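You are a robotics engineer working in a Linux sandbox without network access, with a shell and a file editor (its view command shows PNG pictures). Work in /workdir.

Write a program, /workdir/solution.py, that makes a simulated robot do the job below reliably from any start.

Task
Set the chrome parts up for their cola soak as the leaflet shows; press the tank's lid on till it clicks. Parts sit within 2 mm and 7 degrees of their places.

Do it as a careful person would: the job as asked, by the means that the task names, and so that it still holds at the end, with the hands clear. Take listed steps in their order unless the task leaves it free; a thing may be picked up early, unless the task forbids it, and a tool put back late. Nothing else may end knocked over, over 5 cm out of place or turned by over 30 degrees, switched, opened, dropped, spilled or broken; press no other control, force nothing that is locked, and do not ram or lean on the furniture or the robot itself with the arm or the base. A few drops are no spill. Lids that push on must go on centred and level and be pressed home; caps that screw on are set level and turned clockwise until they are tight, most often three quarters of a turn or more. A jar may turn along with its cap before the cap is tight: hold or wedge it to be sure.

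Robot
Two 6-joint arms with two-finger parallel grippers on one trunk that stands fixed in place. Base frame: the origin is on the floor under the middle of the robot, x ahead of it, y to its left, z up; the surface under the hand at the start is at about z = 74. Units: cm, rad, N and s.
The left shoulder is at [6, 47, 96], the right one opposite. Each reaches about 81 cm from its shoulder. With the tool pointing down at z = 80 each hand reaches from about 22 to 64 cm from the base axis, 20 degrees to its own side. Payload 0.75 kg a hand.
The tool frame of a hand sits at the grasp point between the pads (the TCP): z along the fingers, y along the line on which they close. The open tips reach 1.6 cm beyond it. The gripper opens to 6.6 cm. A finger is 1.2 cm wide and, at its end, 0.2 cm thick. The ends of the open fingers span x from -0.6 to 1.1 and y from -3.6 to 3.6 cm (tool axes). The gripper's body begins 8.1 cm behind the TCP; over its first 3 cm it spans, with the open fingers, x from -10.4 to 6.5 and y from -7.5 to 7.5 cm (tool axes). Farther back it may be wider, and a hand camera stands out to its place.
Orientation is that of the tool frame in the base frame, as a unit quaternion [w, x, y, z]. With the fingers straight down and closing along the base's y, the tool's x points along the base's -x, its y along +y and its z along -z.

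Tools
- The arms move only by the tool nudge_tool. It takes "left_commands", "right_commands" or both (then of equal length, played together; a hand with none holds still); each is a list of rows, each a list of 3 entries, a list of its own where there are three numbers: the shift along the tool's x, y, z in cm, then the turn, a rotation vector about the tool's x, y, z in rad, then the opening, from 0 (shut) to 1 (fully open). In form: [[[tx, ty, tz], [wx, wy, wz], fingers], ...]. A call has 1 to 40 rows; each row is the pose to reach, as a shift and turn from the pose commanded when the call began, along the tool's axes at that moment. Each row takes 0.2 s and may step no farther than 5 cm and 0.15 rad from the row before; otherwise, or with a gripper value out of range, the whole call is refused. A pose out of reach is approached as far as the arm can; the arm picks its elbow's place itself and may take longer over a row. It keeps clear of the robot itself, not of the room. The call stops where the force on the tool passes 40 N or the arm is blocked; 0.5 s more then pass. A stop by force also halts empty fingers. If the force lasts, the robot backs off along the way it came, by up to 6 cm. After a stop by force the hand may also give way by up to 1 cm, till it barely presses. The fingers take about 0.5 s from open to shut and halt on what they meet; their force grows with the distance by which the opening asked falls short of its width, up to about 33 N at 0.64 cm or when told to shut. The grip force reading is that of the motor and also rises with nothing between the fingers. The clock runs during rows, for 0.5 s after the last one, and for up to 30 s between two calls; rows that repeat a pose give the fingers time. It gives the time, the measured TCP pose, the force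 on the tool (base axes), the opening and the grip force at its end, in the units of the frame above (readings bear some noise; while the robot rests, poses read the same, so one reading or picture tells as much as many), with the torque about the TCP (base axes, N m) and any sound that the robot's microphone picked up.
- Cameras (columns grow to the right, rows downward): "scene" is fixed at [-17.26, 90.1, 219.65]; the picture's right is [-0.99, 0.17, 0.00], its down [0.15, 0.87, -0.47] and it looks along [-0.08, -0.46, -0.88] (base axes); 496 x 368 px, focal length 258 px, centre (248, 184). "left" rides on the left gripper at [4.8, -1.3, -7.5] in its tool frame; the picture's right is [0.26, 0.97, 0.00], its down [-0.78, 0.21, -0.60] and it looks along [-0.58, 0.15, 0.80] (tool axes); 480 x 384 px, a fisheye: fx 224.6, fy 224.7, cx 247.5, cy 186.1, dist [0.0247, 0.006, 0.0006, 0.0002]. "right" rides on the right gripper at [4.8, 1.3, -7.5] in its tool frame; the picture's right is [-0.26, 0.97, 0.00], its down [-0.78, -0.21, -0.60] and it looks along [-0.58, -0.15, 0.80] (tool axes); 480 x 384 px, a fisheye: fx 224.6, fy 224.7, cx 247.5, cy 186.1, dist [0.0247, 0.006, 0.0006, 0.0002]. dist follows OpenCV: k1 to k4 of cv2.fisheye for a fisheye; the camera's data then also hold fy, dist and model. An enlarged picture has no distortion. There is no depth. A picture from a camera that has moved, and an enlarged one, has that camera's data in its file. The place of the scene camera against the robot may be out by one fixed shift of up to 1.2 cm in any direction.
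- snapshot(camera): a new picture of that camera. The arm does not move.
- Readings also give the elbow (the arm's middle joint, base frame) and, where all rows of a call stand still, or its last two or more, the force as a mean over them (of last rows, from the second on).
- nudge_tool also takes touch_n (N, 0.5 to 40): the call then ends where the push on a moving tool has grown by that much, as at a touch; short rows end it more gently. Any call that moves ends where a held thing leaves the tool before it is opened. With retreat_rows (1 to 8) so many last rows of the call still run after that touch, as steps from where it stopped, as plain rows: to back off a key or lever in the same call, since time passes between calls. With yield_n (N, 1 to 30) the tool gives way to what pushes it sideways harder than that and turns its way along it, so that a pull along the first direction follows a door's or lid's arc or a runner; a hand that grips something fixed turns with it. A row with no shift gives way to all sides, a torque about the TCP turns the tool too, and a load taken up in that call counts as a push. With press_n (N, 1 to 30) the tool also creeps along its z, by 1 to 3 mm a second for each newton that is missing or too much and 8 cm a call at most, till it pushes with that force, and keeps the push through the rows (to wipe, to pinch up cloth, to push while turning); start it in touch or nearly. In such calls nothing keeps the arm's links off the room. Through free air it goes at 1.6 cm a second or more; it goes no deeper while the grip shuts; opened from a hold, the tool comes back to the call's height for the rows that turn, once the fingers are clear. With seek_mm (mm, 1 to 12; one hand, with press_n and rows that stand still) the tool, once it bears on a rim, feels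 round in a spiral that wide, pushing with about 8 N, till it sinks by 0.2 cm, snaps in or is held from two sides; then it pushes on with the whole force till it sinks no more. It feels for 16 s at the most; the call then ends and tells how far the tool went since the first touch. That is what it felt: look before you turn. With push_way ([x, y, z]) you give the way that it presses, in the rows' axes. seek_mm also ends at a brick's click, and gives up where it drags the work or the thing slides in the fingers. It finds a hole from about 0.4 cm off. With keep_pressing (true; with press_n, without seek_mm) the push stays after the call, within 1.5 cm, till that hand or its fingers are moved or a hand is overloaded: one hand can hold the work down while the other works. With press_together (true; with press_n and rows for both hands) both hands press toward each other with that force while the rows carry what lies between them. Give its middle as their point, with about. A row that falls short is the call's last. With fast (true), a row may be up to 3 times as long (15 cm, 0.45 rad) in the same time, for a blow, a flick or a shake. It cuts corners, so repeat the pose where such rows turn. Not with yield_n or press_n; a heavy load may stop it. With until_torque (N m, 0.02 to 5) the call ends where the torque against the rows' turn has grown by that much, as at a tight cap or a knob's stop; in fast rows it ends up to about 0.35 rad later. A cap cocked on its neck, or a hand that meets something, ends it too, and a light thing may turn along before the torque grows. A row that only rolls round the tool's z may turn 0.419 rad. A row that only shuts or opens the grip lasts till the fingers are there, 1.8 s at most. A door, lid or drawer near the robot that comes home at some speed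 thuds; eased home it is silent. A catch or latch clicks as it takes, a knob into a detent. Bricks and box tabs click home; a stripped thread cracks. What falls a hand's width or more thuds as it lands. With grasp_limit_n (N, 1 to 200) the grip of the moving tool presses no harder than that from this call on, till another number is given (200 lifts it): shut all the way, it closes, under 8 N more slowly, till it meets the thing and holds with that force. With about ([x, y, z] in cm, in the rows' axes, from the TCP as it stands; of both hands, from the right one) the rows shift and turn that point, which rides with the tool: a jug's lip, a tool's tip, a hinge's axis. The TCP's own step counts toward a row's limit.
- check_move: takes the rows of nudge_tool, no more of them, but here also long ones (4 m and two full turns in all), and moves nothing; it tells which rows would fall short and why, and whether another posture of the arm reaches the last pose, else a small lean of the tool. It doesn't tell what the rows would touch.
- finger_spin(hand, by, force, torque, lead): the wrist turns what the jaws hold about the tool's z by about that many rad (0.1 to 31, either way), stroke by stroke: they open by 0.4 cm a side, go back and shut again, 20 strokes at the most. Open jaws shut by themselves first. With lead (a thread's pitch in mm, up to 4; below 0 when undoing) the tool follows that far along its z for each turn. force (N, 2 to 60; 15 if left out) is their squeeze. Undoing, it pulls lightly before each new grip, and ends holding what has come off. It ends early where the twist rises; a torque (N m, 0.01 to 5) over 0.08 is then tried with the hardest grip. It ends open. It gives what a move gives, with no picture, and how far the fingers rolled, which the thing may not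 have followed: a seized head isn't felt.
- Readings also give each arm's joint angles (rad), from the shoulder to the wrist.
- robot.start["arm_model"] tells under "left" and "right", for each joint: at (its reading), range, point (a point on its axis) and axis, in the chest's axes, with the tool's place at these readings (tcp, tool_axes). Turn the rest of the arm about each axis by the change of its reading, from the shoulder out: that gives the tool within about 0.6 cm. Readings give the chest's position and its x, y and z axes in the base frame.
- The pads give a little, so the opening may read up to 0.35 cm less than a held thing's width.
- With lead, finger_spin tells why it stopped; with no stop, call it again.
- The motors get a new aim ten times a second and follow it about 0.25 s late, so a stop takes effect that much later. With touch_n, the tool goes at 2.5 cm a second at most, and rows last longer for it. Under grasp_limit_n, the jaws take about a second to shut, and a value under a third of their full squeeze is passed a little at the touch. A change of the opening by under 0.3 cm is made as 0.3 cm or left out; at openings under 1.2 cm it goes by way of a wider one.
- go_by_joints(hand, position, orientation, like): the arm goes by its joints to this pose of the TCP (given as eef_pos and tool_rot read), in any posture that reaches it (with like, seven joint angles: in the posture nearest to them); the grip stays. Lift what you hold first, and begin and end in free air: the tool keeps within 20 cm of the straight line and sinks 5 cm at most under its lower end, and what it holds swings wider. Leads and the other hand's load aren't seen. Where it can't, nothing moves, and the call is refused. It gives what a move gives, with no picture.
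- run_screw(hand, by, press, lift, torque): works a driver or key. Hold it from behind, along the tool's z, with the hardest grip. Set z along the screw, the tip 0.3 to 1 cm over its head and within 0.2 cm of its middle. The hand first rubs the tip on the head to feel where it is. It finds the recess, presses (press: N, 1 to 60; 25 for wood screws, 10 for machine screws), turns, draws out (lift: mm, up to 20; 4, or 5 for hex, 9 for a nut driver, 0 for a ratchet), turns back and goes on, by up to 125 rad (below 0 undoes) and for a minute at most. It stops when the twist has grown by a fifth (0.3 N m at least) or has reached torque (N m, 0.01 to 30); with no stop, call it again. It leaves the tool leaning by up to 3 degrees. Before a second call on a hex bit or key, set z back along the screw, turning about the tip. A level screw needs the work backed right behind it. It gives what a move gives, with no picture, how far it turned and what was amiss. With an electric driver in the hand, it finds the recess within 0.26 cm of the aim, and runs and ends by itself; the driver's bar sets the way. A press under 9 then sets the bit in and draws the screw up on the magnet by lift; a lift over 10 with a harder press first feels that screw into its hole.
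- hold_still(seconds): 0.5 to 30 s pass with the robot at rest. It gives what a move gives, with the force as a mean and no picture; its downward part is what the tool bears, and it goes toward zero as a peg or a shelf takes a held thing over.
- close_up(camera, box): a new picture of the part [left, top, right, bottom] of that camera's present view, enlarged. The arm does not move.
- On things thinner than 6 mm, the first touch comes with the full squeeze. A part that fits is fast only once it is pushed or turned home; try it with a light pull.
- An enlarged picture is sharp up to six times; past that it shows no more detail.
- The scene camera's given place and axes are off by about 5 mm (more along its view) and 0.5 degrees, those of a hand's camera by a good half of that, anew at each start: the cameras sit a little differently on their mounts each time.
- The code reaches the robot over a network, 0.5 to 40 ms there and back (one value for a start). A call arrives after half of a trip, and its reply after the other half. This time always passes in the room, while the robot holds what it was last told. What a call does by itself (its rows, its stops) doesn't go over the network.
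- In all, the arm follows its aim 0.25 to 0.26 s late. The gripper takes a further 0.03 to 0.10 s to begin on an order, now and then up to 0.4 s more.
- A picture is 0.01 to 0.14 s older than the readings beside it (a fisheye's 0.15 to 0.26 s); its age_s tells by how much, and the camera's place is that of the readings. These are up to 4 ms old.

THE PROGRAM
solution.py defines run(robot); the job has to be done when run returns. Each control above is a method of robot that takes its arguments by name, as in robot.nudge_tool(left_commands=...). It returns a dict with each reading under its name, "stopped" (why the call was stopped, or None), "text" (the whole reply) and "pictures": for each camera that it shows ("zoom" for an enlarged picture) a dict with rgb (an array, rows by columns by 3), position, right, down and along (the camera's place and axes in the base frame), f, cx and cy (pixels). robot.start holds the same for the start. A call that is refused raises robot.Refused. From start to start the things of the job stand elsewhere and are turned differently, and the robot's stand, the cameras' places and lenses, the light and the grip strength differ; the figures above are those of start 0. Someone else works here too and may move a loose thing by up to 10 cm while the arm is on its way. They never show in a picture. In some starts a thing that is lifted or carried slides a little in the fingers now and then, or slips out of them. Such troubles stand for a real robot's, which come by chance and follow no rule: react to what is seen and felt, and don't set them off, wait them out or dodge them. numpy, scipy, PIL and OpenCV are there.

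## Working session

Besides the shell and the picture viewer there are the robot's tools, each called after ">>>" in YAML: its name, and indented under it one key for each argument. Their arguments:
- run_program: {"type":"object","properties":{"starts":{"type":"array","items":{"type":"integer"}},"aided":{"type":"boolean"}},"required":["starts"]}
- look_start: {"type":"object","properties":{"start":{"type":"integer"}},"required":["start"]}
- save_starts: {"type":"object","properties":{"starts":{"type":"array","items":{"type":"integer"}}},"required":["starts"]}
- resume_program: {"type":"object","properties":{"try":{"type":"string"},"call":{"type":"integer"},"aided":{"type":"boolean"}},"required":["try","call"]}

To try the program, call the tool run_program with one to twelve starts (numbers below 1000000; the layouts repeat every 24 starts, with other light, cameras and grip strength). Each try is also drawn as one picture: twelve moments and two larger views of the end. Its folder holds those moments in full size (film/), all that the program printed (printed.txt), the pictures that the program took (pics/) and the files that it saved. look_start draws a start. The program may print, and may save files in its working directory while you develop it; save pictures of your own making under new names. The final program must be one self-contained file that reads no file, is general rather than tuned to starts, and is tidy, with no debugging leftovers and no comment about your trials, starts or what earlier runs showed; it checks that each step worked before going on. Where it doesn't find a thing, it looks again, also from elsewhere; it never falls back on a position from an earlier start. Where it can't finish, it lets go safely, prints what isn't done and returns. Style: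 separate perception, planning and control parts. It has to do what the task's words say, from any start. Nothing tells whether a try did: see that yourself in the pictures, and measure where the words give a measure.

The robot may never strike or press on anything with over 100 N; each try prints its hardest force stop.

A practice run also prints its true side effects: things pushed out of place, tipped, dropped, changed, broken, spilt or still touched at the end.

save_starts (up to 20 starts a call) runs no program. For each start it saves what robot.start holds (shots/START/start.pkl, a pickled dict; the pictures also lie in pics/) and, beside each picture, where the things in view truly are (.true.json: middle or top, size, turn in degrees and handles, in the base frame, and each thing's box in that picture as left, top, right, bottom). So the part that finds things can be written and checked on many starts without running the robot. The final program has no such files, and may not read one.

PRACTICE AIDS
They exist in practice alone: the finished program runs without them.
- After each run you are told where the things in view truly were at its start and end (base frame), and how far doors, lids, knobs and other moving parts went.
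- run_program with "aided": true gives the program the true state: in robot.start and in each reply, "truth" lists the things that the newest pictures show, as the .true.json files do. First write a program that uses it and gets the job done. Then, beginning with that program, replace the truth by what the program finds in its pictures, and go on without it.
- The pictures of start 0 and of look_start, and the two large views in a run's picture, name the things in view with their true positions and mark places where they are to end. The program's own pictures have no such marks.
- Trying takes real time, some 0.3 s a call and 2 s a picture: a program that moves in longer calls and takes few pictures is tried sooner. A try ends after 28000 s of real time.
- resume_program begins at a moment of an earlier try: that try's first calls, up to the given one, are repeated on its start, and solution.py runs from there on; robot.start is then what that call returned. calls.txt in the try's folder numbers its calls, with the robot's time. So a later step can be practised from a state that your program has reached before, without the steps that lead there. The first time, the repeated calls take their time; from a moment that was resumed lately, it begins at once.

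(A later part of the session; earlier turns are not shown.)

```bash
cd /workdir && cat src/80_hands.py
```

```text
# ======================================================================================
# Control: picking, carrying and fitting
# ======================================================================================

HOOK = 0.7  # how far the leaning lid's low corner is under its middle


def tool_for(thing, T, height=0.0):
    """The tool's pose that puts the held thing so high over T."""
    return raised(T, height) @ inv(thing.local)


def weights_for(thing):
    """How much each error of a held thing's pose counts: three shifts and three turns."""
    radius = thing.kind.body.radius
    return np.array([1, 1, 0.4, 4, 4, 0.8 * radius * bool(thing.kind.period) + 0.5])


class Hands:
    """The skills of the two arms, each checked by the cameras and the readings."""

    def __init__(self, arms, eyes, room):
        self.arms, self.eyes, self.room = arms, eyes, room

    def travel(self, arm, goal):
        for other in self.arms:
            if other is not arm:
                other.park()
        vias = self.room.route(arm, goal)
        stopped = arm.line(vias[0]) if vias[0][2, 3] > arm.T[2, 3] + 0.5 else None
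        stopped = stopped or arm.follow([arm.cal.joints(via) for via in vias[1:]])
        if stopped:
            raise Trouble(f'the {arm.side} arm was stopped on its way: {stopped}')
        arm.line(goal)

    def look_at(self, thing, earlier=(), lift=0.0):
        """A view of a thing from above, by the arm that has the better one."""
        _, arm, tool = viewpoint(self.arms, thing, earlier, lift)
        self.travel(arm, tool)
        return self.eyes.view(arm)

    def check_grip(self, arm, thing):
        if not max(0.4 * thing.width, thing.width - 0.65) < arm.opening < thing.width + 0.45:
            raise Trouble(f'the fingers stand at {arm.opening:.1f} cm and do not hold the {thing.kind.name}', thing)

    def close_on(self, arm, thing, grip, way):
        """Brings the fingers round a thing from the given side and shuts them."""
        tool = thing.T @ grip.T
        arm.grip(grip.gap)
        arm.line(shifted(tool, 2.8 * way))
        arm.settle(shifted(tool, 2.8 * way), 0.25, 2)
        for _ in range(4):
            arm.settle(shifted(tool, 1.2 * way), 0.1 if grip.gap < grip.width + 1 else 0.2, 4)
            arm.settle(tool, 0.14, 4, np.array([1, 1, 0.8, 2, 2, 3]))
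            if np.linalg.norm(arm.T[:3, 3] - tool[:3, 3]) < 0.35:
                break
        else:
            raise Trouble(f'the fingers did not get round the {thing.kind.name}')
        arm.relax()
        arm.grip(0)
        fallen = thing.carrier is self.room.heap
        thing.width = np.clip(arm.opening + 0.2, 1, grip.gap - 0.2) if fallen else grip.width
        self.check_grip(arm, thing)
        thing.ride(arm)
        thing.gripped = shifted(thing.local @ grip.tipping, -Y * apply(thing.local @ grip.T, PINCH)[1])
        thing.seat, thing.local = None, thing.gripped

    def withdraw(self, arm, gap, way=UP):
        """Opens the fingers that far and draws the hand away."""
        arm.relax()
        arm.grip(np.clip(gap, 1.3, FULL_OPENING))
        tool = arm.T
        arm.close_in(shifted(tool, 2.0 * way), np.array([1, 1, 0.4, 2, 2, 3]))
        arm.line(shifted(tool, (HOVER + 1.5) * way))
        arm.grip(FULL_OPENING)

    def release(self, arm, thing, host=None):
        """Lets a thing go, with the fingers as wide as there is room for."""
        thing.ride(host)
        gaps = [gap for gap in thing.width + np.array([0.8, 1.2, 1.6])
                if self.room.gaps(hand_parts(arm.T, gap)[:2], [thing]).min() > 0.25]
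        self.withdraw(arm, max(gaps, default=thing.width + RELEASE))

    def pick(self, plan):
        arm, thing = plan.arm, plan.thing
        if plan.offer:
            return self.hand_over(plan)
        thing.T = plan.poses[0]
        self.travel(arm, raised(thing.T @ plan.grip.T, HOVER))
        expected = thing.middle
        self.eyes.standing(self.eyes.view(arm), thing, 0.25, 0.8)
        if np.linalg.norm(thing.middle - expected) > 1:
            raise Trouble(f'the {thing.kind.name} is not quite where it was')
        closing = (thing.T @ inv(plan.grip.tipping) @ plan.grip.T)[:3, 1]
        self.close_on(arm, thing, plan.grip, unit(UP - closing[2] * closing))

    def hand_over(self, plan):
        giver, taker, thing = plan.offer.arm, plan.arm, plan.thing
        self.pick(plan.offer)
        self.travel(giver, tool_for(thing, plan.poses[0]))
        self.regard(giver, thing)
        tool = thing.T @ plan.grip.T
        taker.swing(tool @ pose(-13 * UP))
        taker.line(tool @ pose(-HOVER * UP))
        self.eyes.offered(self.eyes.view(taker), thing)
        self.close_on(taker, thing, plan.grip, -tool[:3, 2])
        self.withdraw(giver, plan.offer.grip.width + 2 * RELEASE, -giver.T[:3, 2])
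        giver.park()
        self.regard(taker, thing)

    def regard(self, arm, thing, host=None):
        """Looks how a thing sits in the fingers, and where its host is."""
        self.check_grip(arm, thing)
        view = self.eyes.view(arm)
        self.eyes.held(view, thing)
        if thing.kind is lid_kind and host:
            self.eyes.through_lid(view)
        elif host:
            self.eyes.standing(view, host, 0.15)

    def best_goal(self, arm, thing, goals, extra=0.0):
        """Of some poses for the held thing, the one that suits its present grip best."""
        plan = cheapest(Access(self.room, arm, thing, goals, False, [Grip(inv(thing.local), thing.width)], extra))
        if plan is None:
            raise Trouble(f'the {thing.kind.name} cannot be set down as it is held')
        return plan.poses[0]

    def let_down(self, arm, thing, goal):
        """Lowers the held thing till the ground bears it, and lets it go."""
        weights = weights_for(thing) * [0.5, 0.5, 1, 1, 1, 0.3]
        arm.settle(tool_for(thing, goal, 0.5), 0.1, 3, weights)
        arm.sink(tool_for(thing, goal), weights, force=3)
        self.release(arm, thing)
        thing.T = pose(np.r_[thing.T[:2, 3], goal[2, 3]], goal[:3, :3])

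    def move(self, plan):
        """Takes a thing to another place on the ground."""
        arm, thing, goal = plan.arm, plan.thing, plan.poses[1]
        self.pick(plan)
        self.travel(arm, tool_for(thing, goal, 1.5))
        self.regard(arm, thing)
        self.let_down(arm, thing, goal)
        self.eyes.standing(self.eyes.view(arm), thing, 0.25)

    def put_away(self, arm, thing):
        """Sets what a hand still holds down at the nearest free place that its grip allows."""
        self.check_grip(arm, thing)
        places, costs = free_places(self.room, thing, thing.kind.rest_at(thing.T))
        goal = self.best_goal(arm, thing, (places[:, None] @ thing.kind.turns).reshape(-1, 4, 4),
                              np.repeat(costs, len(thing.kind.turns)))
        self.travel(arm, tool_for(thing, goal, 1.5))
        self.let_down(arm, thing, goal)

    def drag(self, tank, station):
        plan = best_of(cheapest(Access(self.room, arm, tank, [tank.T], True),
                                Access(self.room, arm, tank, [station], False)) for arm in self.arms)
        if plan is None:
            raise Trouble('the tank is out of reach')
        arm = plan.arm
        self.pick(plan)
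        arm.line(raised(arm.T, 0.4))
        arm.line(tool_for(tank, station, 0.4), 0.8)
        arm.line(tool_for(tank, station))
        self.release(arm, tank)
        tank.T = levelled(tank.T, BOARD_Z)
        self.eyes.standing(self.look_at(tank), tank, 0.5)

    def lower(self, arm, tool, weights):
        """Goes straight down through free air in exact steps."""
        drop = arm.T[2, 3] - tool[2, 3]
        for height in np.linspace(drop, 0, int(abs(drop) / 2.2) + 2)[1:]:
            arm.close_in(raised(tool, height), weights)

    def bring_over(self, arm, thing, seat):
        """Brings the held thing to just over its seat; returns its goal in the host's frame."""
        host = self.room.one(seat.host_kind)
        for goal in seat.poses(np.eye(4)):
            step = difference(host.T @ goal, thing.T)
            if np.linalg.norm(step[:3]) < 1.2 and np.linalg.norm(step[3:]) < 0.2:
                return goal
        goal = inv(host.T) @ self.best_goal(arm, thing, seat.poses(host.T))
        hover = max(seat.depth + 2.5, BOARD_Z + TANK_TOP + 1.3 - (host.T @ goal)[2, 3])
        self.travel(arm, tool_for(thing, host.T @ goal, hover))
        self.regard(arm, thing, None if thing.kind is rack_kind else host)
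        arm.settle(tool_for(thing, host.T @ goal, hover), 0.2, 2, weights_for(thing))
        self.lower(arm, tool_for(thing, host.T @ goal, seat.depth + 1), weights_for(thing))
        return goal

    def line_up(self, arm, thing, host, goal, depth):
        """Brings the held thing exactly over a goal on its host, just clear of it."""
        weights = weights_for(thing)
        arm.settle(tool_for(thing, host.T @ goal, depth + 0.45), 0.1, 4, weights)
        self.regard(arm, thing, host)
        arm.settle(tool_for(thing, host.T @ goal, depth + 0.35), 0.06, 4, weights)

    def insert(self, arm, thing, seat, offset=(0, 0, 0)):
        """Lets the held thing into its seat; where it lands on an edge, it is tried a little to each side."""
        host, goal = self.room.one(seat.host_kind), shifted(self.bring_over(arm, thing, seat), offset)
        for x, y in 0.07 * np.array([(0, 0), (0, 0), (0, 1), (0, -1), (1, 0), (-1, 0), (0, 0)]):
            self.line_up(arm, thing, host, shifted(goal, (x, y, 0)), seat.depth)
            arm.sink(tool_for(thing, host.T @ shifted(goal, (x, y, 0))), weights_for(thing))
            self.regard(arm, thing, host)
            if thing.height_over(host.T @ goal) < max(0.4, 0.3 * seat.depth):
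                return
        raise Trouble(f'the {thing.kind.name} does not go into its place')

    def hang_on(self, arm, lid, tank, goal, corner, depth):
        """Hangs one corner of the leaning lid over the tank, and keeps it drawn home while the lid is levelled."""
        lean, weights = np.cross(UP, corner * HOOK / [16.4, 12.4, 1]), weights_for(lid)
        self.line_up(arm, lid, tank, moved(goal, np.r_[0.25 * corner, lean]), depth + HOOK)
        for share, pull in ((1, 0), (1, 2.5), (1, 4), (1, 5), (0.75, 5), (0.5, 5), (0.25, 5), (0, 4)):
            aim = tank.T @ moved(goal, np.r_[(depth - 0.45 + share * HOOK) * UP, share * lean])
            aim[:2, 3] = lid.T[:2, 3]
            arm.close_in(tool_for(lid, aim), weights * [1, 1, 2, 1, 1, 1], 0, -pull * tank.T[:3, :3] @ corner)
        level = tank.T @ goal
        level[:2, 3] = lid.T[:2, 3]
        arm.sink(tool_for(lid, level), weights)

    def close_lid(self, arm, lid, seat):
        """The lid fits closely, so it is guided on by a corner: the far one first, then the near one by turns."""
        tank, goal = self.room.one(tank_kind), self.bring_over(arm, lid, seat)
        far = -np.sign(apply(inv(tank.T), arm.kin.shoulder)) * [1, 1, 0]
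        arm.heard = ''
        for corner in (far, -far) * 3:
            self.hang_on(arm, lid, tank, goal, corner, seat.depth)
            self.regard(arm, lid)
            if arm.heard_click() or lid.height_over(tank.T @ goal) < 0.55:
                self.press_home(arm, lid)
                tank.T = levelled(lid.T @ inv(goal), BOARD_Z)
                return
            arm.settle(raised(arm.T, 1), 0.2, 2)
            self.regard(arm, lid, tank)
        raise Trouble('the lid does not go over the tank')

    def press_home(self, arm, lid):
        """Presses the held lid down, harder and harder, till it clicks."""
        tool, push = arm.T, 6
        while not arm.heard_click():
            if push > 40:
                raise Trouble('the lid did not click')
            arm.close_in(raised(tool, arm.T[2, 3] - tool[2, 3]), weights_for(lid), push)
            push += 4
```

```bash
cd /workdir && cat src/25_kinds.py src/60_room.py
```

```text
# ======================================================================================
# The kinds of things: how they look, how they may lie and where they may be gripped
# ======================================================================================

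PINCH = np.array([0.3, 0, 1.2])  # the spot between the fingertips, in the tool frame
X, Y = np.eye(3)[:2]
TILTS = (-45, -36, -28, -20, -13, -6, 0, 6, 13, 20, 28, 36, 45)
ALL_ROUND = TILTS + tuple(range(55, 310, 14))


class Grip:
    """The tool's pose in a thing's frame, the thing's width there, and the opening with which the fingers come."""

    def __init__(self, T, width, cost=0.0):
        self.T, self.width, self.cost = T, width, cost
        self.gap = min(FULL_OPENING, width + 1.6)
        self.tipping = np.eye(4)

    def leaning(self, angle):
        """A form of this grip for cramped places: barely open and leaning, so that the thing tips as the fingers shut."""
        pinch = apply(self.T, PINCH)
        tipping = pose(pinch, rot_x(angle * DEG)) @ pose(-pinch)
        grip = Grip(tipping @ self.T, self.width, 3)
        grip.gap, grip.tipping = self.width + 0.8, tipping
        return grip

    def clears(self, body):
        return all(gap_between(shape, T, body, np.eye(4)) > (0.8 if shape is WRIST else 0.02)
                   for shape, T in hand_parts(self.T, self.gap))


def pinches(point, closing, approach, width, tilts=TILTS, cost=0.0, ways=(1, -1)):
    """The grips at a point with the hand either way round, and tilted about the line on which it closes."""
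    frames = [np.stack([way * np.cross(closing, approach), way * closing, approach], 1) @ rot_y(tilt * DEG)
              for way in ways for tilt in tilts]
    return [Grip(pose(point - R @ PINCH, R), width, cost) for R in frames]


def awkward_grips(kind):
    """More grips for a thing that has fallen into a cramped place: from all sides, and barely open as well."""
    tilts, grips = range(-60, 61, 15), []
    for x, roll in itertools.product({grille_kind: (-2.9, -1.5, 0, 1.5, 2.9), bumper_kind: (-4.6, -2.7, 0, 2.7, 4.6)}.get(kind, ()),
                                     range(0, 360, 15)):
        R = rot_x(roll * DEG)
        section = kind.body.points[abs(kind.body.points[:, 0] - x) < 0.5] @ R
        low, high = section.min(0), section.max(0)
        for z in {(low[2] + high[2]) / 2, high[2] - 0.6} if roll % 90 == 0 else [(low[2] + high[2]) / 2]:
            grips += pinches(R @ [x, (low[1] + high[1]) / 2, z], R @ Y, -R @ UP, high[1] - low[1], tilts,
                             abs(x) / 5 + abs(wrap(roll, 90)) / 10)
    if kind is bumper_kind:
        grips += pinches((0, 0, 2.3), X, -UP, 6.2, ALL_ROUND, 1)
    if kind is rim_kind:
        grips += pinches((0, 0, 0.9), Y, -UP, 3.6, ALL_ROUND) + pinches((0.8, 0, 0.9), UP, -X, 1.8, tilts)
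    grips += kind.grips
    tight = [Grip(grip.T, grip.width, grip.cost + 2) for grip in grips]
    for grip in tight:
        grip.gap = grip.width + 0.6
    return [grip for grip in grips + tight if grip.gap <= FULL_OPENING and grip.clears(kind.body)]


class Kind:
    """A kind of thing. It looks the same after a turn by period about its z; rests are the ways it may lie.

    shape is what a close picture shows, coarse what a far one does, and body the room that it takes.
    It is put into its place by one of the seating grips; the rough ones only serve to move it or set it upright."""

    def __init__(self, name, shape, colour, period, seating=(), rests=(), body=None, rough=()):
        self.name, self.shape, self.colour, self.period = name, shape, colour, period
        self.body = body or shape
        self.coarse = shape if colour == 'glass' else self.body
        self.seating = [grip for grip in seating if grip.clears(self.body)]
        self.grips = self.seating + [grip for grip in rough if grip.clears(self.body)]
        self.rests = [np.eye(3)] + list(rests)
        self.turns = np.array([pose(rotation=rot_z(a)) for a in np.arange(0, 6.28, period or 15 * DEG)])

    def rest_at(self, T):
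        return min(self.rests + [UPSIDE_DOWN] * (not self.period), key=lambda rest: abs(rest[2, 2] - T[2, 2]))


ON_SIDE, UPSIDE_DOWN = rot_x(90 * DEG), rot_x(180 * DEG)

tank_kind = Kind('tank', TANK, 'glass', np.pi, body=TANK_WALLS,
                 rough=[grip for x in (-5, 0, 5) for grip in pinches((x, -6.02, 4.8), Y, -UP, 0.33, cost=abs(x) / 20)]
                 + [grip for x in (-8.02, 8.02) for y in (-3, 0) for grip in pinches((x, y, 4.8), X, -UP, 0.33, cost=0.4)])
rack_kind = Kind('rack', RACK, 'yellow', 2 * np.pi,
                 pinches((0, 0, 3.3), Y, -UP, 1.0) + pinches((0, 0, 3.3), X, -UP, 2.4, cost=2))
lid_kind = Kind('lid', LID, 'blue', np.pi,
                [grip for a in np.arange(0, 180, 15) for grip in pinches((0, 0, 1.95), rot_z(a * DEG) @ Y, -UP, 3.0)])
stand_kind = Kind('funnel stand', STAND, 'wood', 0)
funnel_kind = Kind('funnel', FUNNEL, 'red', 0, pinches((0, 0, 4.45), Y, -UP, 5.4, ALL_ROUND),
                   [rot_y(63 * DEG), UPSIDE_DOWN])
rim_kind = Kind('rim', RIM, 'grey', 0, pinches((0, 0, 1.05), Y, -UP, 3.6, ALL_ROUND), [rot_y(90 * DEG)])
grille_kind = Kind('grille', GRILLE, 'grey', np.pi, pinches((0, 0, 2.3), Y, -UP, 1.2), [ON_SIDE], GRILLE_BLOCK,
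                   rough=[grip for x in (-2.8, 2.8) for grip in pinches((x, 0.1, 1.5), UP, -Y, 3.0)]
                   + [grip.leaning(angle) for grip in pinches((0, 0, 2.3), Y, -UP, 1.2, (-13, 0, 13)) for angle in (7, 13)])
bumper_kind = Kind('bumper', BUMPER, 'grey', np.pi, rests=[ON_SIDE],
                   seating=pinches((0, 0, 2.42), X, -UP, 6.2, range(-15, 16, 5), ways=[1]),
                   rough=[grip for x in (-2.7, 2.7) for grip in pinches((x, 0, 1.95), Y, -UP, 1.4)]
                   + [grip for x in (-4.6, 4.6) for grip in pinches((x, 0.05, 0.95), UP, -Y, 1.9)])
SLOTTED = (grille_kind, bumper_kind)


class Seat:
    """A part's place on its host, and how deep it sinks in there.

    entries are the part's poses as it goes in, relative to its place."""

    def __init__(self, name, kind, host_kind, position, depth, entries=None):
        self.name, self.kind, self.host_kind, self.local, self.depth = name, kind, host_kind, pose(position), depth
        self.entries = kind.turns if entries is None else entries
        self.host_in_tank = raised(np.eye(4), {rack_kind: TANK_FLOOR, lid_kind: LID_SEAT}.get(host_kind, 0))

    def poses(self, host):
        return host @ self.local @ self.entries


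# The grille goes in leaning about its inner edge, which keeps the fingers off the tank's wall.
# The bumper goes in one way round, so that the hand's camera is over the tank and not behind its wall.
GRILLE_LEAN = pose((0, -0.6, 0), rot_x(5 * DEG)) @ pose((0, 0.6, 0))
SEATS = [Seat('the rack into the tank', rack_kind, tank_kind, (0, 0, TANK_FLOOR), 0.1),
         Seat('a rim onto the left peg', rim_kind, rack_kind, (*PEGS[0], PLATE_TOP), PEG_TOP - PLATE_TOP),
         Seat('a rim onto the right peg', rim_kind, rack_kind, (*PEGS[1], PLATE_TOP), PEG_TOP - PLATE_TOP),
         Seat('the grille into the short slot', grille_kind, rack_kind, (*GRILLE_SLOT, PLATE_TOP), SLOT_DEPTH,
              GRILLE_LEAN @ grille_kind.turns),
         Seat('the bumper into the long slot', bumper_kind, rack_kind, (*BUMPER_SLOT, PLATE_TOP), SLOT_DEPTH,
              bumper_kind.turns[:1]),
         Seat('the lid onto the tank', lid_kind, tank_kind, (0, 0, LID_SEAT), TANK_TOP - LID_SEAT),
         Seat("the funnel into the lid's neck", funnel_kind, lid_kind, (0, 0, NECK_TOP - SPOUT), SPOUT)]
STAND_SEAT = Seat('the funnel into its stand', funnel_kind, stand_kind, (0, 0, 2.0 - SPOUT), SPOUT)


class Thing:
    """A thing in the room. It stands by itself, or rides with its carrier: another thing or a hand."""

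    def __init__(self, kind, T):
        self.kind, self.carrier, self.local = kind, None, T
        self.seat = self.width = self.gripped = None
        self.detours = self.seatings = 0

    @property
    def T(self):
        return self.local if self.carrier is None else self.carrier.T @ self.local

    @T.setter
    def T(self, T):
        self.local = T if self.carrier is None else inv(self.carrier.T) @ T

    def ride(self, carrier):
        T = self.T
        self.carrier = carrier
        self.T = T

    @property
    def loose(self):
        return self.seat not in SEATS

    def rides(self, carrier):
        return self.carrier is carrier or (isinstance(self.carrier, Thing) and self.carrier.rides(carrier))

    @property
    def middle(self):
        return apply(self.T, self.kind.body.middle)

    def nearest_seat(self):
        """Of the seats for its kind on its carrier the nearest, and the pose there that is most like its own."""
        options = [(seat, seat.local @ turn) for seat in SEATS if seat.kind is self.kind for turn in self.kind.turns]
        return min(options, key=lambda option: np.linalg.norm(difference(option[1], self.local)))

    def height_over(self, T):
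        """How far the thing's highest corner is over where it would be at T."""
        corners = self.kind.body.corners
        return (apply(self.T, corners) - apply(T, corners))[:, 2].max()


# ======================================================================================
# Planning: room to move
# ======================================================================================

CLUTTER_TOP = 83.0  # nothing on or beside the board is higher, save for the leaflet and the can behind it


class Room:
    """The board and the things on and about it."""

    def __init__(self):
        self.board = None
        self.things = []
        self.heap = Thing(None, np.eye(4))  # carries what has fallen onto other things

    def one(self, kind):
        return next((thing for thing in self.things if thing.kind is kind), None)

    def load(self, carrier):
        return [thing for thing in self.things if thing.rides(carrier)]

    def forget(self, thing):
        self.things = [other for other in self.things if other is not thing and not other.rides(thing)]

    def outside(self, points):
        """How far points keep from the leaflet, the robot's stand and what stands beside the board."""
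        x, y, z = points.T
        beside = np.minimum(x - 20, np.minimum(self.board.left + 9 - y, y - self.board.right + 1))
        return np.minimum(self.board.near + 32.5 - x, np.maximum(beside, z - CLUTTER_TOP)).min()

    def above_ground(self, points):
        return (points[:, 2] - self.board.ground(points[:, 0], points[:, 1])).min()

    def gaps(self, parts, ignore=()):
        """The gap between some shapes and each of the things."""
        return np.array([min(gap_between(shape, T, thing.kind.body, thing.T) for shape, T in parts)
                         for thing in self.things if thing not in ignore] + [9.0])

    def crowding(self, tool, gap, ignore=(), least=0.03):
        """What it costs to have a hand at a pose: 0 with room to spare, inf where it touches something."""
        parts = hand_parts(tool, gap)
        fingers, wrist = (np.vstack([apply(T, shape.corners) for shape, T in some]) for some in (parts[:2], parts[2:]))
        if self.above_ground(fingers) < 0.08 or self.above_ground(wrist) < 0.8 or self.outside(np.r_[fingers, wrist]) < 0:
            return np.inf
        gaps = np.minimum(self.gaps(parts[:2], ignore), self.gaps(parts[2:], ignore) - 0.4)
        return np.inf if gaps.min() < least else 3 * (np.maximum(0.5 - gaps, 0) ** 2 / 0.25).sum()

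    def route(self, arm, goal):
        """Tool poses from over the arm's present pose to over the goal, only as high as the way calls for."""
        start, end = arm.q, arm.cal.joints(goal)
        count = int(max(np.linalg.norm(goal[:3, 3] - arm.T[:3, 3]), 20 * abs(end - start).max()) / 2.2) + 2
        load = self.load(arm)
        vias, heights = [], []
        for s in (1 - np.cos(np.linspace(0, np.pi, count + 1))) / 2:
            via = arm.cal.tool(start + (end - start) * s)
            via[2, 3] = arm.T[2, 3] + (goal[2, 3] - arm.T[2, 3]) * s
            for _ in range(40):
                parts = hand_parts(via, arm.gap) + [(thing.kind.body, via @ inv(arm.T) @ thing.T) for thing in load]
                points = np.vstack([apply(T, shape.corners) for shape, T in parts])
                lack = 1.5 - min(self.above_ground(points), self.gaps(parts, load).min())
                lack = lack if load else max(lack, CLUTTER_TOP - points[:, 2].min())
                if lack < 0.01:
                    break
                via = raised(via, max(lack, 0.4))
            vias.append(via)
            heights.append(via[2, 3])
        heights = ndimage.maximum_filter1d(heights, 5)
        heights = np.minimum(np.maximum.accumulate(heights), np.maximum.accumulate(heights[::-1])[::-1])
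        return [raised(via, height - via[2, 3]) for via, height in zip(vias, heights)]
```

```bash
cd /workdir && cat src/70_arm.py src/75_eyes.py
```

```text
# ======================================================================================
# Control: one arm
# ======================================================================================

class Friction:
    """Learns how far each joint rests from its command: a sag, and a play to either side of it."""

    SCATTER = np.array([1.5, 1.3, 1.8, 2.2, 2.4, 2.5]) * 1e-3
    USUAL = np.array([[0, -23, -8, 1, -1, 0], [2.2, 16.5, 4.5, 2.5, 3, 3]]).T * 1e-3
    SPREAD = np.array([[1, 5, 4, 2, 2.5, 1.2], [0.8, 2.5, 2, 1, 1.3, 1.2]]).T * 1e-3

    def __init__(self):
        self.x = self.USUAL.copy()
        self.P = np.array([np.diag(spread ** 2) for spread in self.SPREAD])

    def lead(self, way):
        return self.x[:, 0] + way * self.x[:, 1]

    def forget(self, travel):
        self.P[:, [0, 1], [0, 1]] += self.SPREAD ** 2 * (0.5 * min(travel, 1) + 0.005)

    def learn(self, way, lead, change):
        """A joint that has stayed where it was needs more lead than it had."""
        for j in np.nonzero(way)[0]:
            h, stuck = np.array([1, way[j]]), change[j] * way[j] < 6e-4
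            variance = h @ self.P[j] @ h + self.SCATTER[j] ** 2
            gain = self.P[j] @ h / variance
            self.x[j] += gain * np.clip(lead[j] - h @ self.x[j] + stuck * way[j] * variance ** 0.5, -0.015, 0.015)
            self.P[j] -= np.outer(gain, h @ self.P[j]) * (not stuck)
        self.x = np.clip(self.x, self.USUAL - 2.5 * self.SPREAD, self.USUAL + 2.5 * self.SPREAD)


class Arm:
    """Moves one arm. The joints stick, so each is led past its goal."""

    STIFFNESS = np.array([35000, 35000, 35000, 12000, 12000, 12000])  # N cm per rad

    def __init__(self, robot, side):
        self.robot, self.side, self.sign = robot, side, 1 if side == 'left' else -1
        self.kin = Kinematics(robot.start['arm_model'][side], np.round(robot.start['chest position'], 1))
        self.cal = Calibration(self.kin, side)
        self.friction = Friction()
        self.lens = robot.start['pictures'][side]
        self.gap = FULL_OPENING
        self.q, self.heard = None, ''
        self.read(robot.start)
        self.aim = self.kin.forward(self.q + self.friction.lead(0))

    def read(self, reply):
        """Takes the readings from a reply; the finer reading of the position sharpens the joint angles."""
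        q = np.array(reply[self.side + '_joint angles'], float)[JOINTS]
        J = self.kin.jacobian(q)[:3]
        miss = reply[self.side + '_eef_pos'] - self.kin.forward(q)[:3, 3]
        if self.q is not None:
            self.friction.forget(np.linalg.norm((q - self.q)[1:5]))
        self.q = q + J.T @ np.linalg.solve(J @ J.T + 300 * np.eye(3), miss)
        self.opening = reply[self.side + '_opening']
        self.force = np.array(reply[self.side + '_force'], float)
        self.heard += str(reply.get('heard') or '')
        self.cal.advance(self.q)

    @property
    def T(self):
        return self.cal.tool(self.q)

    @property
    def borne(self):
        """Whether something pushes the tool up harder than the joints' friction can make it seem."""
        return self.force[2] > 6

    def heard_click(self):
        return 'click' in self.heard or 'snap' in self.heard

    def send(self, aims, gaps=None, **options):
        """Plays commanded poses (base frame) as rows, filling in rows where a step is too long."""
        gaps = [self.gap] * len(aims) if gaps is None else gaps
        rows, last = [], self.aim
        for aim, gap in zip(aims, gaps):
            step = difference(aim, last)
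            count = int(max(np.linalg.norm(step[:3]) / 4.8, np.linalg.norm(step[3:]) / 0.145)) + 1
            rows += [(moved(last, step * k / count), gap) for k in range(1, count + 1)]
            last = aim
        for first in range(0, len(rows), 40):
            part = rows[first:first + 40]
            local = [(inv(self.aim) @ aim, gap) for aim, gap in part]
            commands = [[T[:3, 3].tolist(), rot_log(T[:3, :3]).tolist(), float(np.clip(gap / FULL_OPENING, 0, 1))]
                        for T, gap in local]
            reply = self.robot.nudge_tool(**{self.side + '_commands': commands}, **options)
            self.read(reply)
            self.aim, self.gap = part[-1]
            if reply['stopped'] or 'out of reach' in reply['text']:
                self.aim = self.kin.forward(self.q + self.friction.lead(0))
                return reply['stopped'] or 'out of reach'
        return None

    def step(self, goal, way, push=None):
        """A short, exact move to joint readings; way tells for each joint the direction in which it goes.

        push is the downward force (N) with which the tool is to bear on what it may touch; None in free air."""
        start = self.q
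        command = goal + self.friction.lead(way) - (push or 0) * self.kin.jacobian(goal)[2] / self.STIFFNESS
        aim = self.kin.forward(command)
        try:
            reply = self.robot.go_by_joints(
                hand=self.side, position=aim[:3, 3].tolist(), like=np.insert(command, 2, 0).tolist(),
                orientation=np.roll(Rotation.from_matrix(aim[:3, :3]).as_quat(), 1).tolist())
        except self.robot.Refused:
            return self.send([aim] * 2)
        self.read(reply)
        self.aim = aim
        if push is None and not reply['stopped'] and not self.borne:
            self.friction.learn(way, command - self.q, self.q - start)
        return reply['stopped']

    def follow(self, path, rest=1):
        """Follows joint readings row by row; returns why the arm stopped short, or None."""
        aims, last, way = [], self.q, np.zeros(6)
        for q in path:
            moving = abs(q - last) > 4e-4
            way = np.where(moving, np.sign(q - last), way)
            last = np.where(moving, q, last)
            aims.append(self.kin.forward(q + self.friction.lead(way)))
        return self.send(aims + aims[-1:] * rest)

    def close_in(self, T, weights, push=None, pull=(0, 0, 0)):
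        """One exact step toward T by those joints whose move gains more than it scatters; pull is a force to exert."""
        J = weights[:, None] * self.kin.jacobian(self.q)
        miss = difference(T, self.T)
        if np.linalg.norm(miss[:3]) > 6 or np.linalg.norm(miss[3:]) > 0.6:
            raise Trouble(f'the {self.side} hand is far from where it should be')
        miss *= weights
        scatter = ((J * Friction.SCATTER) ** 2).sum(0)
        options = []
        for used in list(itertools.product((0, 1), repeat=6))[1:]:
            if push is not None and not used[1]:
                continue
            change = np.linalg.solve((J * used).T @ (J * used) + 0.3 * np.eye(6), (J * used).T @ miss)
            options.append((((miss - J @ change) ** 2).sum() + scatter @ used, change))
        change = min(options, key=lambda option: option[0])[1] + pull @ self.kin.jacobian(self.q)[:3] / self.STIFFNESS
        way = np.sign(np.round(change, 6))
        way[1] = 1 if push else way[1]
        return self.step(self.q + change, way, push)

    def sink(self, T, weights, pace=0.2, force=4.5):
        """Goes straight down toward T in short steps, till something bears the tool or it is well under T."""
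        push, stalled, height = 0.0, False, self.T[2, 3] - T[2, 3]
        while height > -0.35 and push <= 11:
            ahead = 0 if stalled else np.clip(height, 0.05, pace)
            self.close_in(raised(T, height - ahead), np.r_[weights[:2], 1, weights[3:]], push)
            way, height = height - self.T[2, 3] + T[2, 3], self.T[2, 3] - T[2, 3]
            stalled = way < 0.3 * pace
            if stalled and push and self.force[2] > force:
                break
            push = push + 2.6 if stalled else max(0.0, push - 2)

    def settle(self, T, tolerance, tries=6, weights=np.array([1, 1, 0.4, 2, 2, 3])):
        """Creeps up on a pose in free air; returns the weighted distance that is left."""
        for attempt in range(tries + 1):
            left = np.linalg.norm(weights * difference(T, self.T))
            if left < tolerance or attempt == tries or (attempt and self.borne):
                return left
            self.close_in(T, weights)

    def line(self, T, pace=2.0):
        """Moves the tool straight to T, by about pace cm a row."""
        start = self.T
        step = difference(T, start)
        count = int(max(np.linalg.norm(step[:3]), 30 * np.linalg.norm(step[3:])) / pace) + 1
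        return self.follow([self.cal.joints(moved(start, step * k / count)) for k in range(1, count + 1)])

    def swing(self, T, pace=4.0):
        """Goes to T by the joints, keeping the tool's height even."""
        start, goal = self.q, self.cal.joints(T)
        z0 = self.T[2, 3]
        count = int(max(np.linalg.norm(T[:3, 3] - self.T[:3, 3]), 30 * abs(goal - start).max()) / pace * 1.3) + 2
        path = []
        for s in (1 - np.cos(np.pi * np.arange(1, count + 1) / count)) / 2:
            via = self.cal.tool(start + (goal - start) * s)
            via[2, 3] = max(via[2, 3], z0 + (T[2, 3] - z0) * s)
            path.append(self.cal.joints(via))
        return self.follow(path)

    def relax(self):
        """Takes the lead off all joints, so that the tool stays where it is when the fingers move."""
        self.step(self.q, np.zeros(6), 0)

    def grip(self, gap, **options):
        return self.send([self.aim] * 3, [gap] * 3, **options)

    def park(self):
        """Takes the hand up and back to its own side."""
        home = pose((27, 36 * self.sign, 102), rot_z(-0.5 * self.sign) @ rot_y(np.pi))
        if np.linalg.norm(home[:3, 3] - self.T[:3, 3]) > 6:
            if self.T[2, 3] < CLUTTER_TOP + 3:
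                self.line(raised(self.T, CLUTTER_TOP + 4 - self.T[2, 3]))
            self.swing(home)


# ======================================================================================
# Perception on the robot: looking at the room and at single things
# ======================================================================================

SURVEY_SPOTS = np.array([(42, 36), (57, 34), (57, 19), (54, 4), (44, 15), (34, 4), (34, 22)])
SURVEY_HEIGHT = 98.0
WINDOW_HAZE = 2.0  # by how much the lid's window weakens the edges behind it
SURE = dict(yellow=0.2, blue=0.25, red=0.25, wood=0.2, glass=0.2, grey=0.13)  # the least quality of a true fit


class Eyes:
    """Takes pictures with the hands' cameras and keeps the things' poses up to date."""

    def __init__(self, robot, arms, room):
        self.robot, self.arms, self.room = robot, arms, room
        self.rounds = 0

    def shoot(self, arm):
        arm.read(self.robot.hold_still(seconds=0.5))
        return Shot(self.robot.snapshot(camera=arm.side)['pictures'][arm.side], arm.q, arm.opening)

    def view(self, arm):
        shot = self.shoot(arm)
        anchor(arm.cal, shot, self.room.board.origin)
        view = shot.view(arm.cal)
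        view.camera = arm.side
        view.blockers += [(*part, 0.15) for other in self.arms if other is not arm
                          for part in hand_parts(other.T, other.opening)]
        self.room.board.mute(view)
        return view

    def enlarged(self, view, thing):
        """A closer picture of a thing, if it is small in the view that a camera has now."""
        uv = view.project(apply(thing.T, thing.kind.shape.corners))
        size = view.rgb.shape[1::-1]
        half = int(np.ptp(uv, axis=0).max() / 2) + 18
        if half > 130:
            return view
        x, y = np.clip((uv.max(0) + uv.min(0)) / 2, half, np.subtract(size, half)).astype(int).tolist()
        reply = self.robot.close_up(camera=view.camera, box=[x - half, y - half, x + half, y + half])
        closer = View(reply['pictures']['zoom'], view.T)
        closer.blockers = view.blockers
        self.room.board.mute(closer)
        return closer

    def tour(self, arm, take):
        """Takes a picture from each of the spots over one arm's half of the table; each round has other spots."""
        shift = 2.5 * min(self.rounds, 1) * np.array([np.cos(2.4 * self.rounds), np.sin(2.4 * self.rounds)])
        pictures = []
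        for x, y in SURVEY_SPOTS + shift:
            for _, tool in lookouts(arm, (x, y * arm.sign, SURVEY_HEIGHT))[:1]:
                arm.swing(tool)
                pictures.append(take(arm))
        arm.park()
        return pictures

    def survey(self):
        """Views of the whole work area. The first ones also calibrate the arms and show the board."""
        for arm in self.arms:
            arm.park()
        self.rounds += 1
        if self.room.board:
            return [view for arm in self.arms for view in self.tour(arm, self.view)]
        origin, views = calibrate(self.arms, {arm: self.tour(arm, self.shoot) for arm in self.arms})
        self.room.board = Board(views, origin)
        for view in views:
            self.room.board.mute(view)
        return views

    def recheck(self, views):
        """Forgets the things that the views do not show where they were. A loaded tank is sought by its load."""
        room = self.room
        for thing in [thing for thing in room.things if thing.loose and not thing.carrier]:
            marks = [part for part in room.load(thing) if part.kind in (rack_kind, lid_kind)]
            if marks:
                mark = max(marks, key=lambda part: part.T[2, 3])
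                poses = relocated(views, room.board, mark).T @ mark.kind.turns @ inv(mark.local)
                thing.T = levelled(min(poses, key=lambda T: abs(wrap(yaw_of(T) - yaw_of(thing.T)))), BOARD_Z)
            elif fit_in_survey(views, room.board, thing.kind, thing.T).quality < 0.2:
                room.forget(thing)

    def fit(self, views, thing, *spreads):
        """Fits a thing in views, leaving out what other things hide of it. A wider spread has to fit better."""
        blockers = blockers_among([other for other in self.room.things if other is not thing])
        fits = [fit_shape(thing.kind.shape, thing.T, views, spread, blockers) for spread in spreads]
        return max(fits, key=lambda fit: fit.quality * 0.93 ** fits.index(fit))

    def update(self, views, thing, *spreads):
        fit = self.fit(views, thing, *spreads)
        if fit.quality < SURE[thing.kind.colour]:
            raise Trouble(f'the {thing.kind.name} does not show where it should be', thing)
        thing.T = fit.T

    def standing(self, view, thing, *shifts):
        """Sharpens the pose of a thing that stands on the ground or on its host, within about these shifts."""
        board, upright = self.room.board, tilt_of(thing.T) < 0.5
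        turns = [45 * shift / thing.kind.body.radius if thing.kind.period or not upright else 0.01 for shift in shifts]
        if thing.seat:
            thing.local = levelled(thing.local, thing.seat.local[2, 3])
        elif upright and not thing.carrier and not board.astride(thing.kind.body, thing.T):
            thing.T = levelled(thing.T, board.ground(*thing.T[:2, 3]))
        spreads = [spread_of(np.eye(3), (shift, shift, 0.04), (0.4, 0.4, turn)) if thing.carrier
                   else ground_spread(board, thing.kind, thing.T, shift, turn) for shift, turn in zip(shifts, turns)]
        self.update([self.enlarged(view, thing)], thing, *spreads)

    def face_of(self, views, rim):
        """A rim has the same outline either way up; its spokes tell which it is."""
        if abs(rim.T[2, 2]) > 0.8 and any(shows_spokes(view, rim.T) for view in views) != (rim.T[2, 2] > 0):
            rim.T = rim.T @ pose(2 * RIM.middle, UPSIDE_DOWN)

    def contents(self, views, closer):
        """Measures the tank, the rack and its parts in views from two sides, which tell their heights as well."""
        tank, rack = self.room.one(tank_kind), self.room.one(rack_kind)
        self.update(views, tank, spread_of(np.eye(3), (0.2, 0.2, 0.04), (0.4, 0.4, 1)))
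        self.update(closer, rack, spread_of(np.eye(3), (0.2, 0.2, 0.08), (0.6, 0.6, 1.2)))
        for part in self.room.load(rack):
            turns = (0.7, 3, 1) if part.kind in SLOTTED else (4, 4, 0.01)
            part.local = part.nearest_seat()[1]
            self.update(closer, part, spread_of(rack.T[:3, :3], (0.1, 0.1, 0.05), np.minimum(turns, 1)),
                        spread_of(rack.T[:3, :3], (0.2, 0.15, 0.4), turns))
            if chrome_share(closer, part.kind.shape, part.T) < 0.65:
                raise Trouble(f'the {part.kind.name} is not on the rack', part)
            if part.kind is rim_kind:
                self.face_of(closer, part)

    def through_lid(self, view):
        """Sharpens the tank's pose by the rack, which shows through the lid's window. The lid may have drawn it along."""
        tank, rack, lid = (self.room.one(kind) for kind in (tank_kind, rack_kind, lid_kind))
        closer, fits = self.enlarged(view, rack), []
        closer.features = WINDOW_HAZE * edge_features(closer)
        for tank.T in (tank.T, shifted(tank.T, (lid.T - tank.T)[:3, 3] * [1, 1, 0])):
            fits.append(self.fit([closer], rack, spread_of(np.eye(3), (0.15, 0.15, 0.03), (0.3, 0.3, 1))))
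        fit = max(fits, key=lambda fit: fit.quality)
        tank.T = fit.T @ inv(rack.local)
        if fit.quality < SURE['yellow']:
            raise Trouble('the tank does not show where it should be')

    def held(self, view, thing):
        """Measures how a thing sits in the fingers; it may have slid along their faces."""
        tool = thing.carrier.T
        thing.local = moved(thing.gripped, difference(thing.local, thing.gripped) * [1, 0, 1, 0, 1, 0])
        spreads = [spread_of(tool[:3, :3], (shift, 0.03, shift), (1, turn, 1.2), apply(tool, PINCH) - thing.T[:3, 3])
                   for shift, turn in ((0.12, 1.5), (0.35, 1.5), (0.35, 8))]
        self.update([self.enlarged(view, thing)], thing, *spreads)

    def offered(self, view, thing):
        """Measures where a thing is that the other hand holds out."""
        self.update([self.enlarged(view, thing)], thing, spread_of(np.eye(3), 0.2, 1.5, thing.middle - thing.T[:3, 3]))
```

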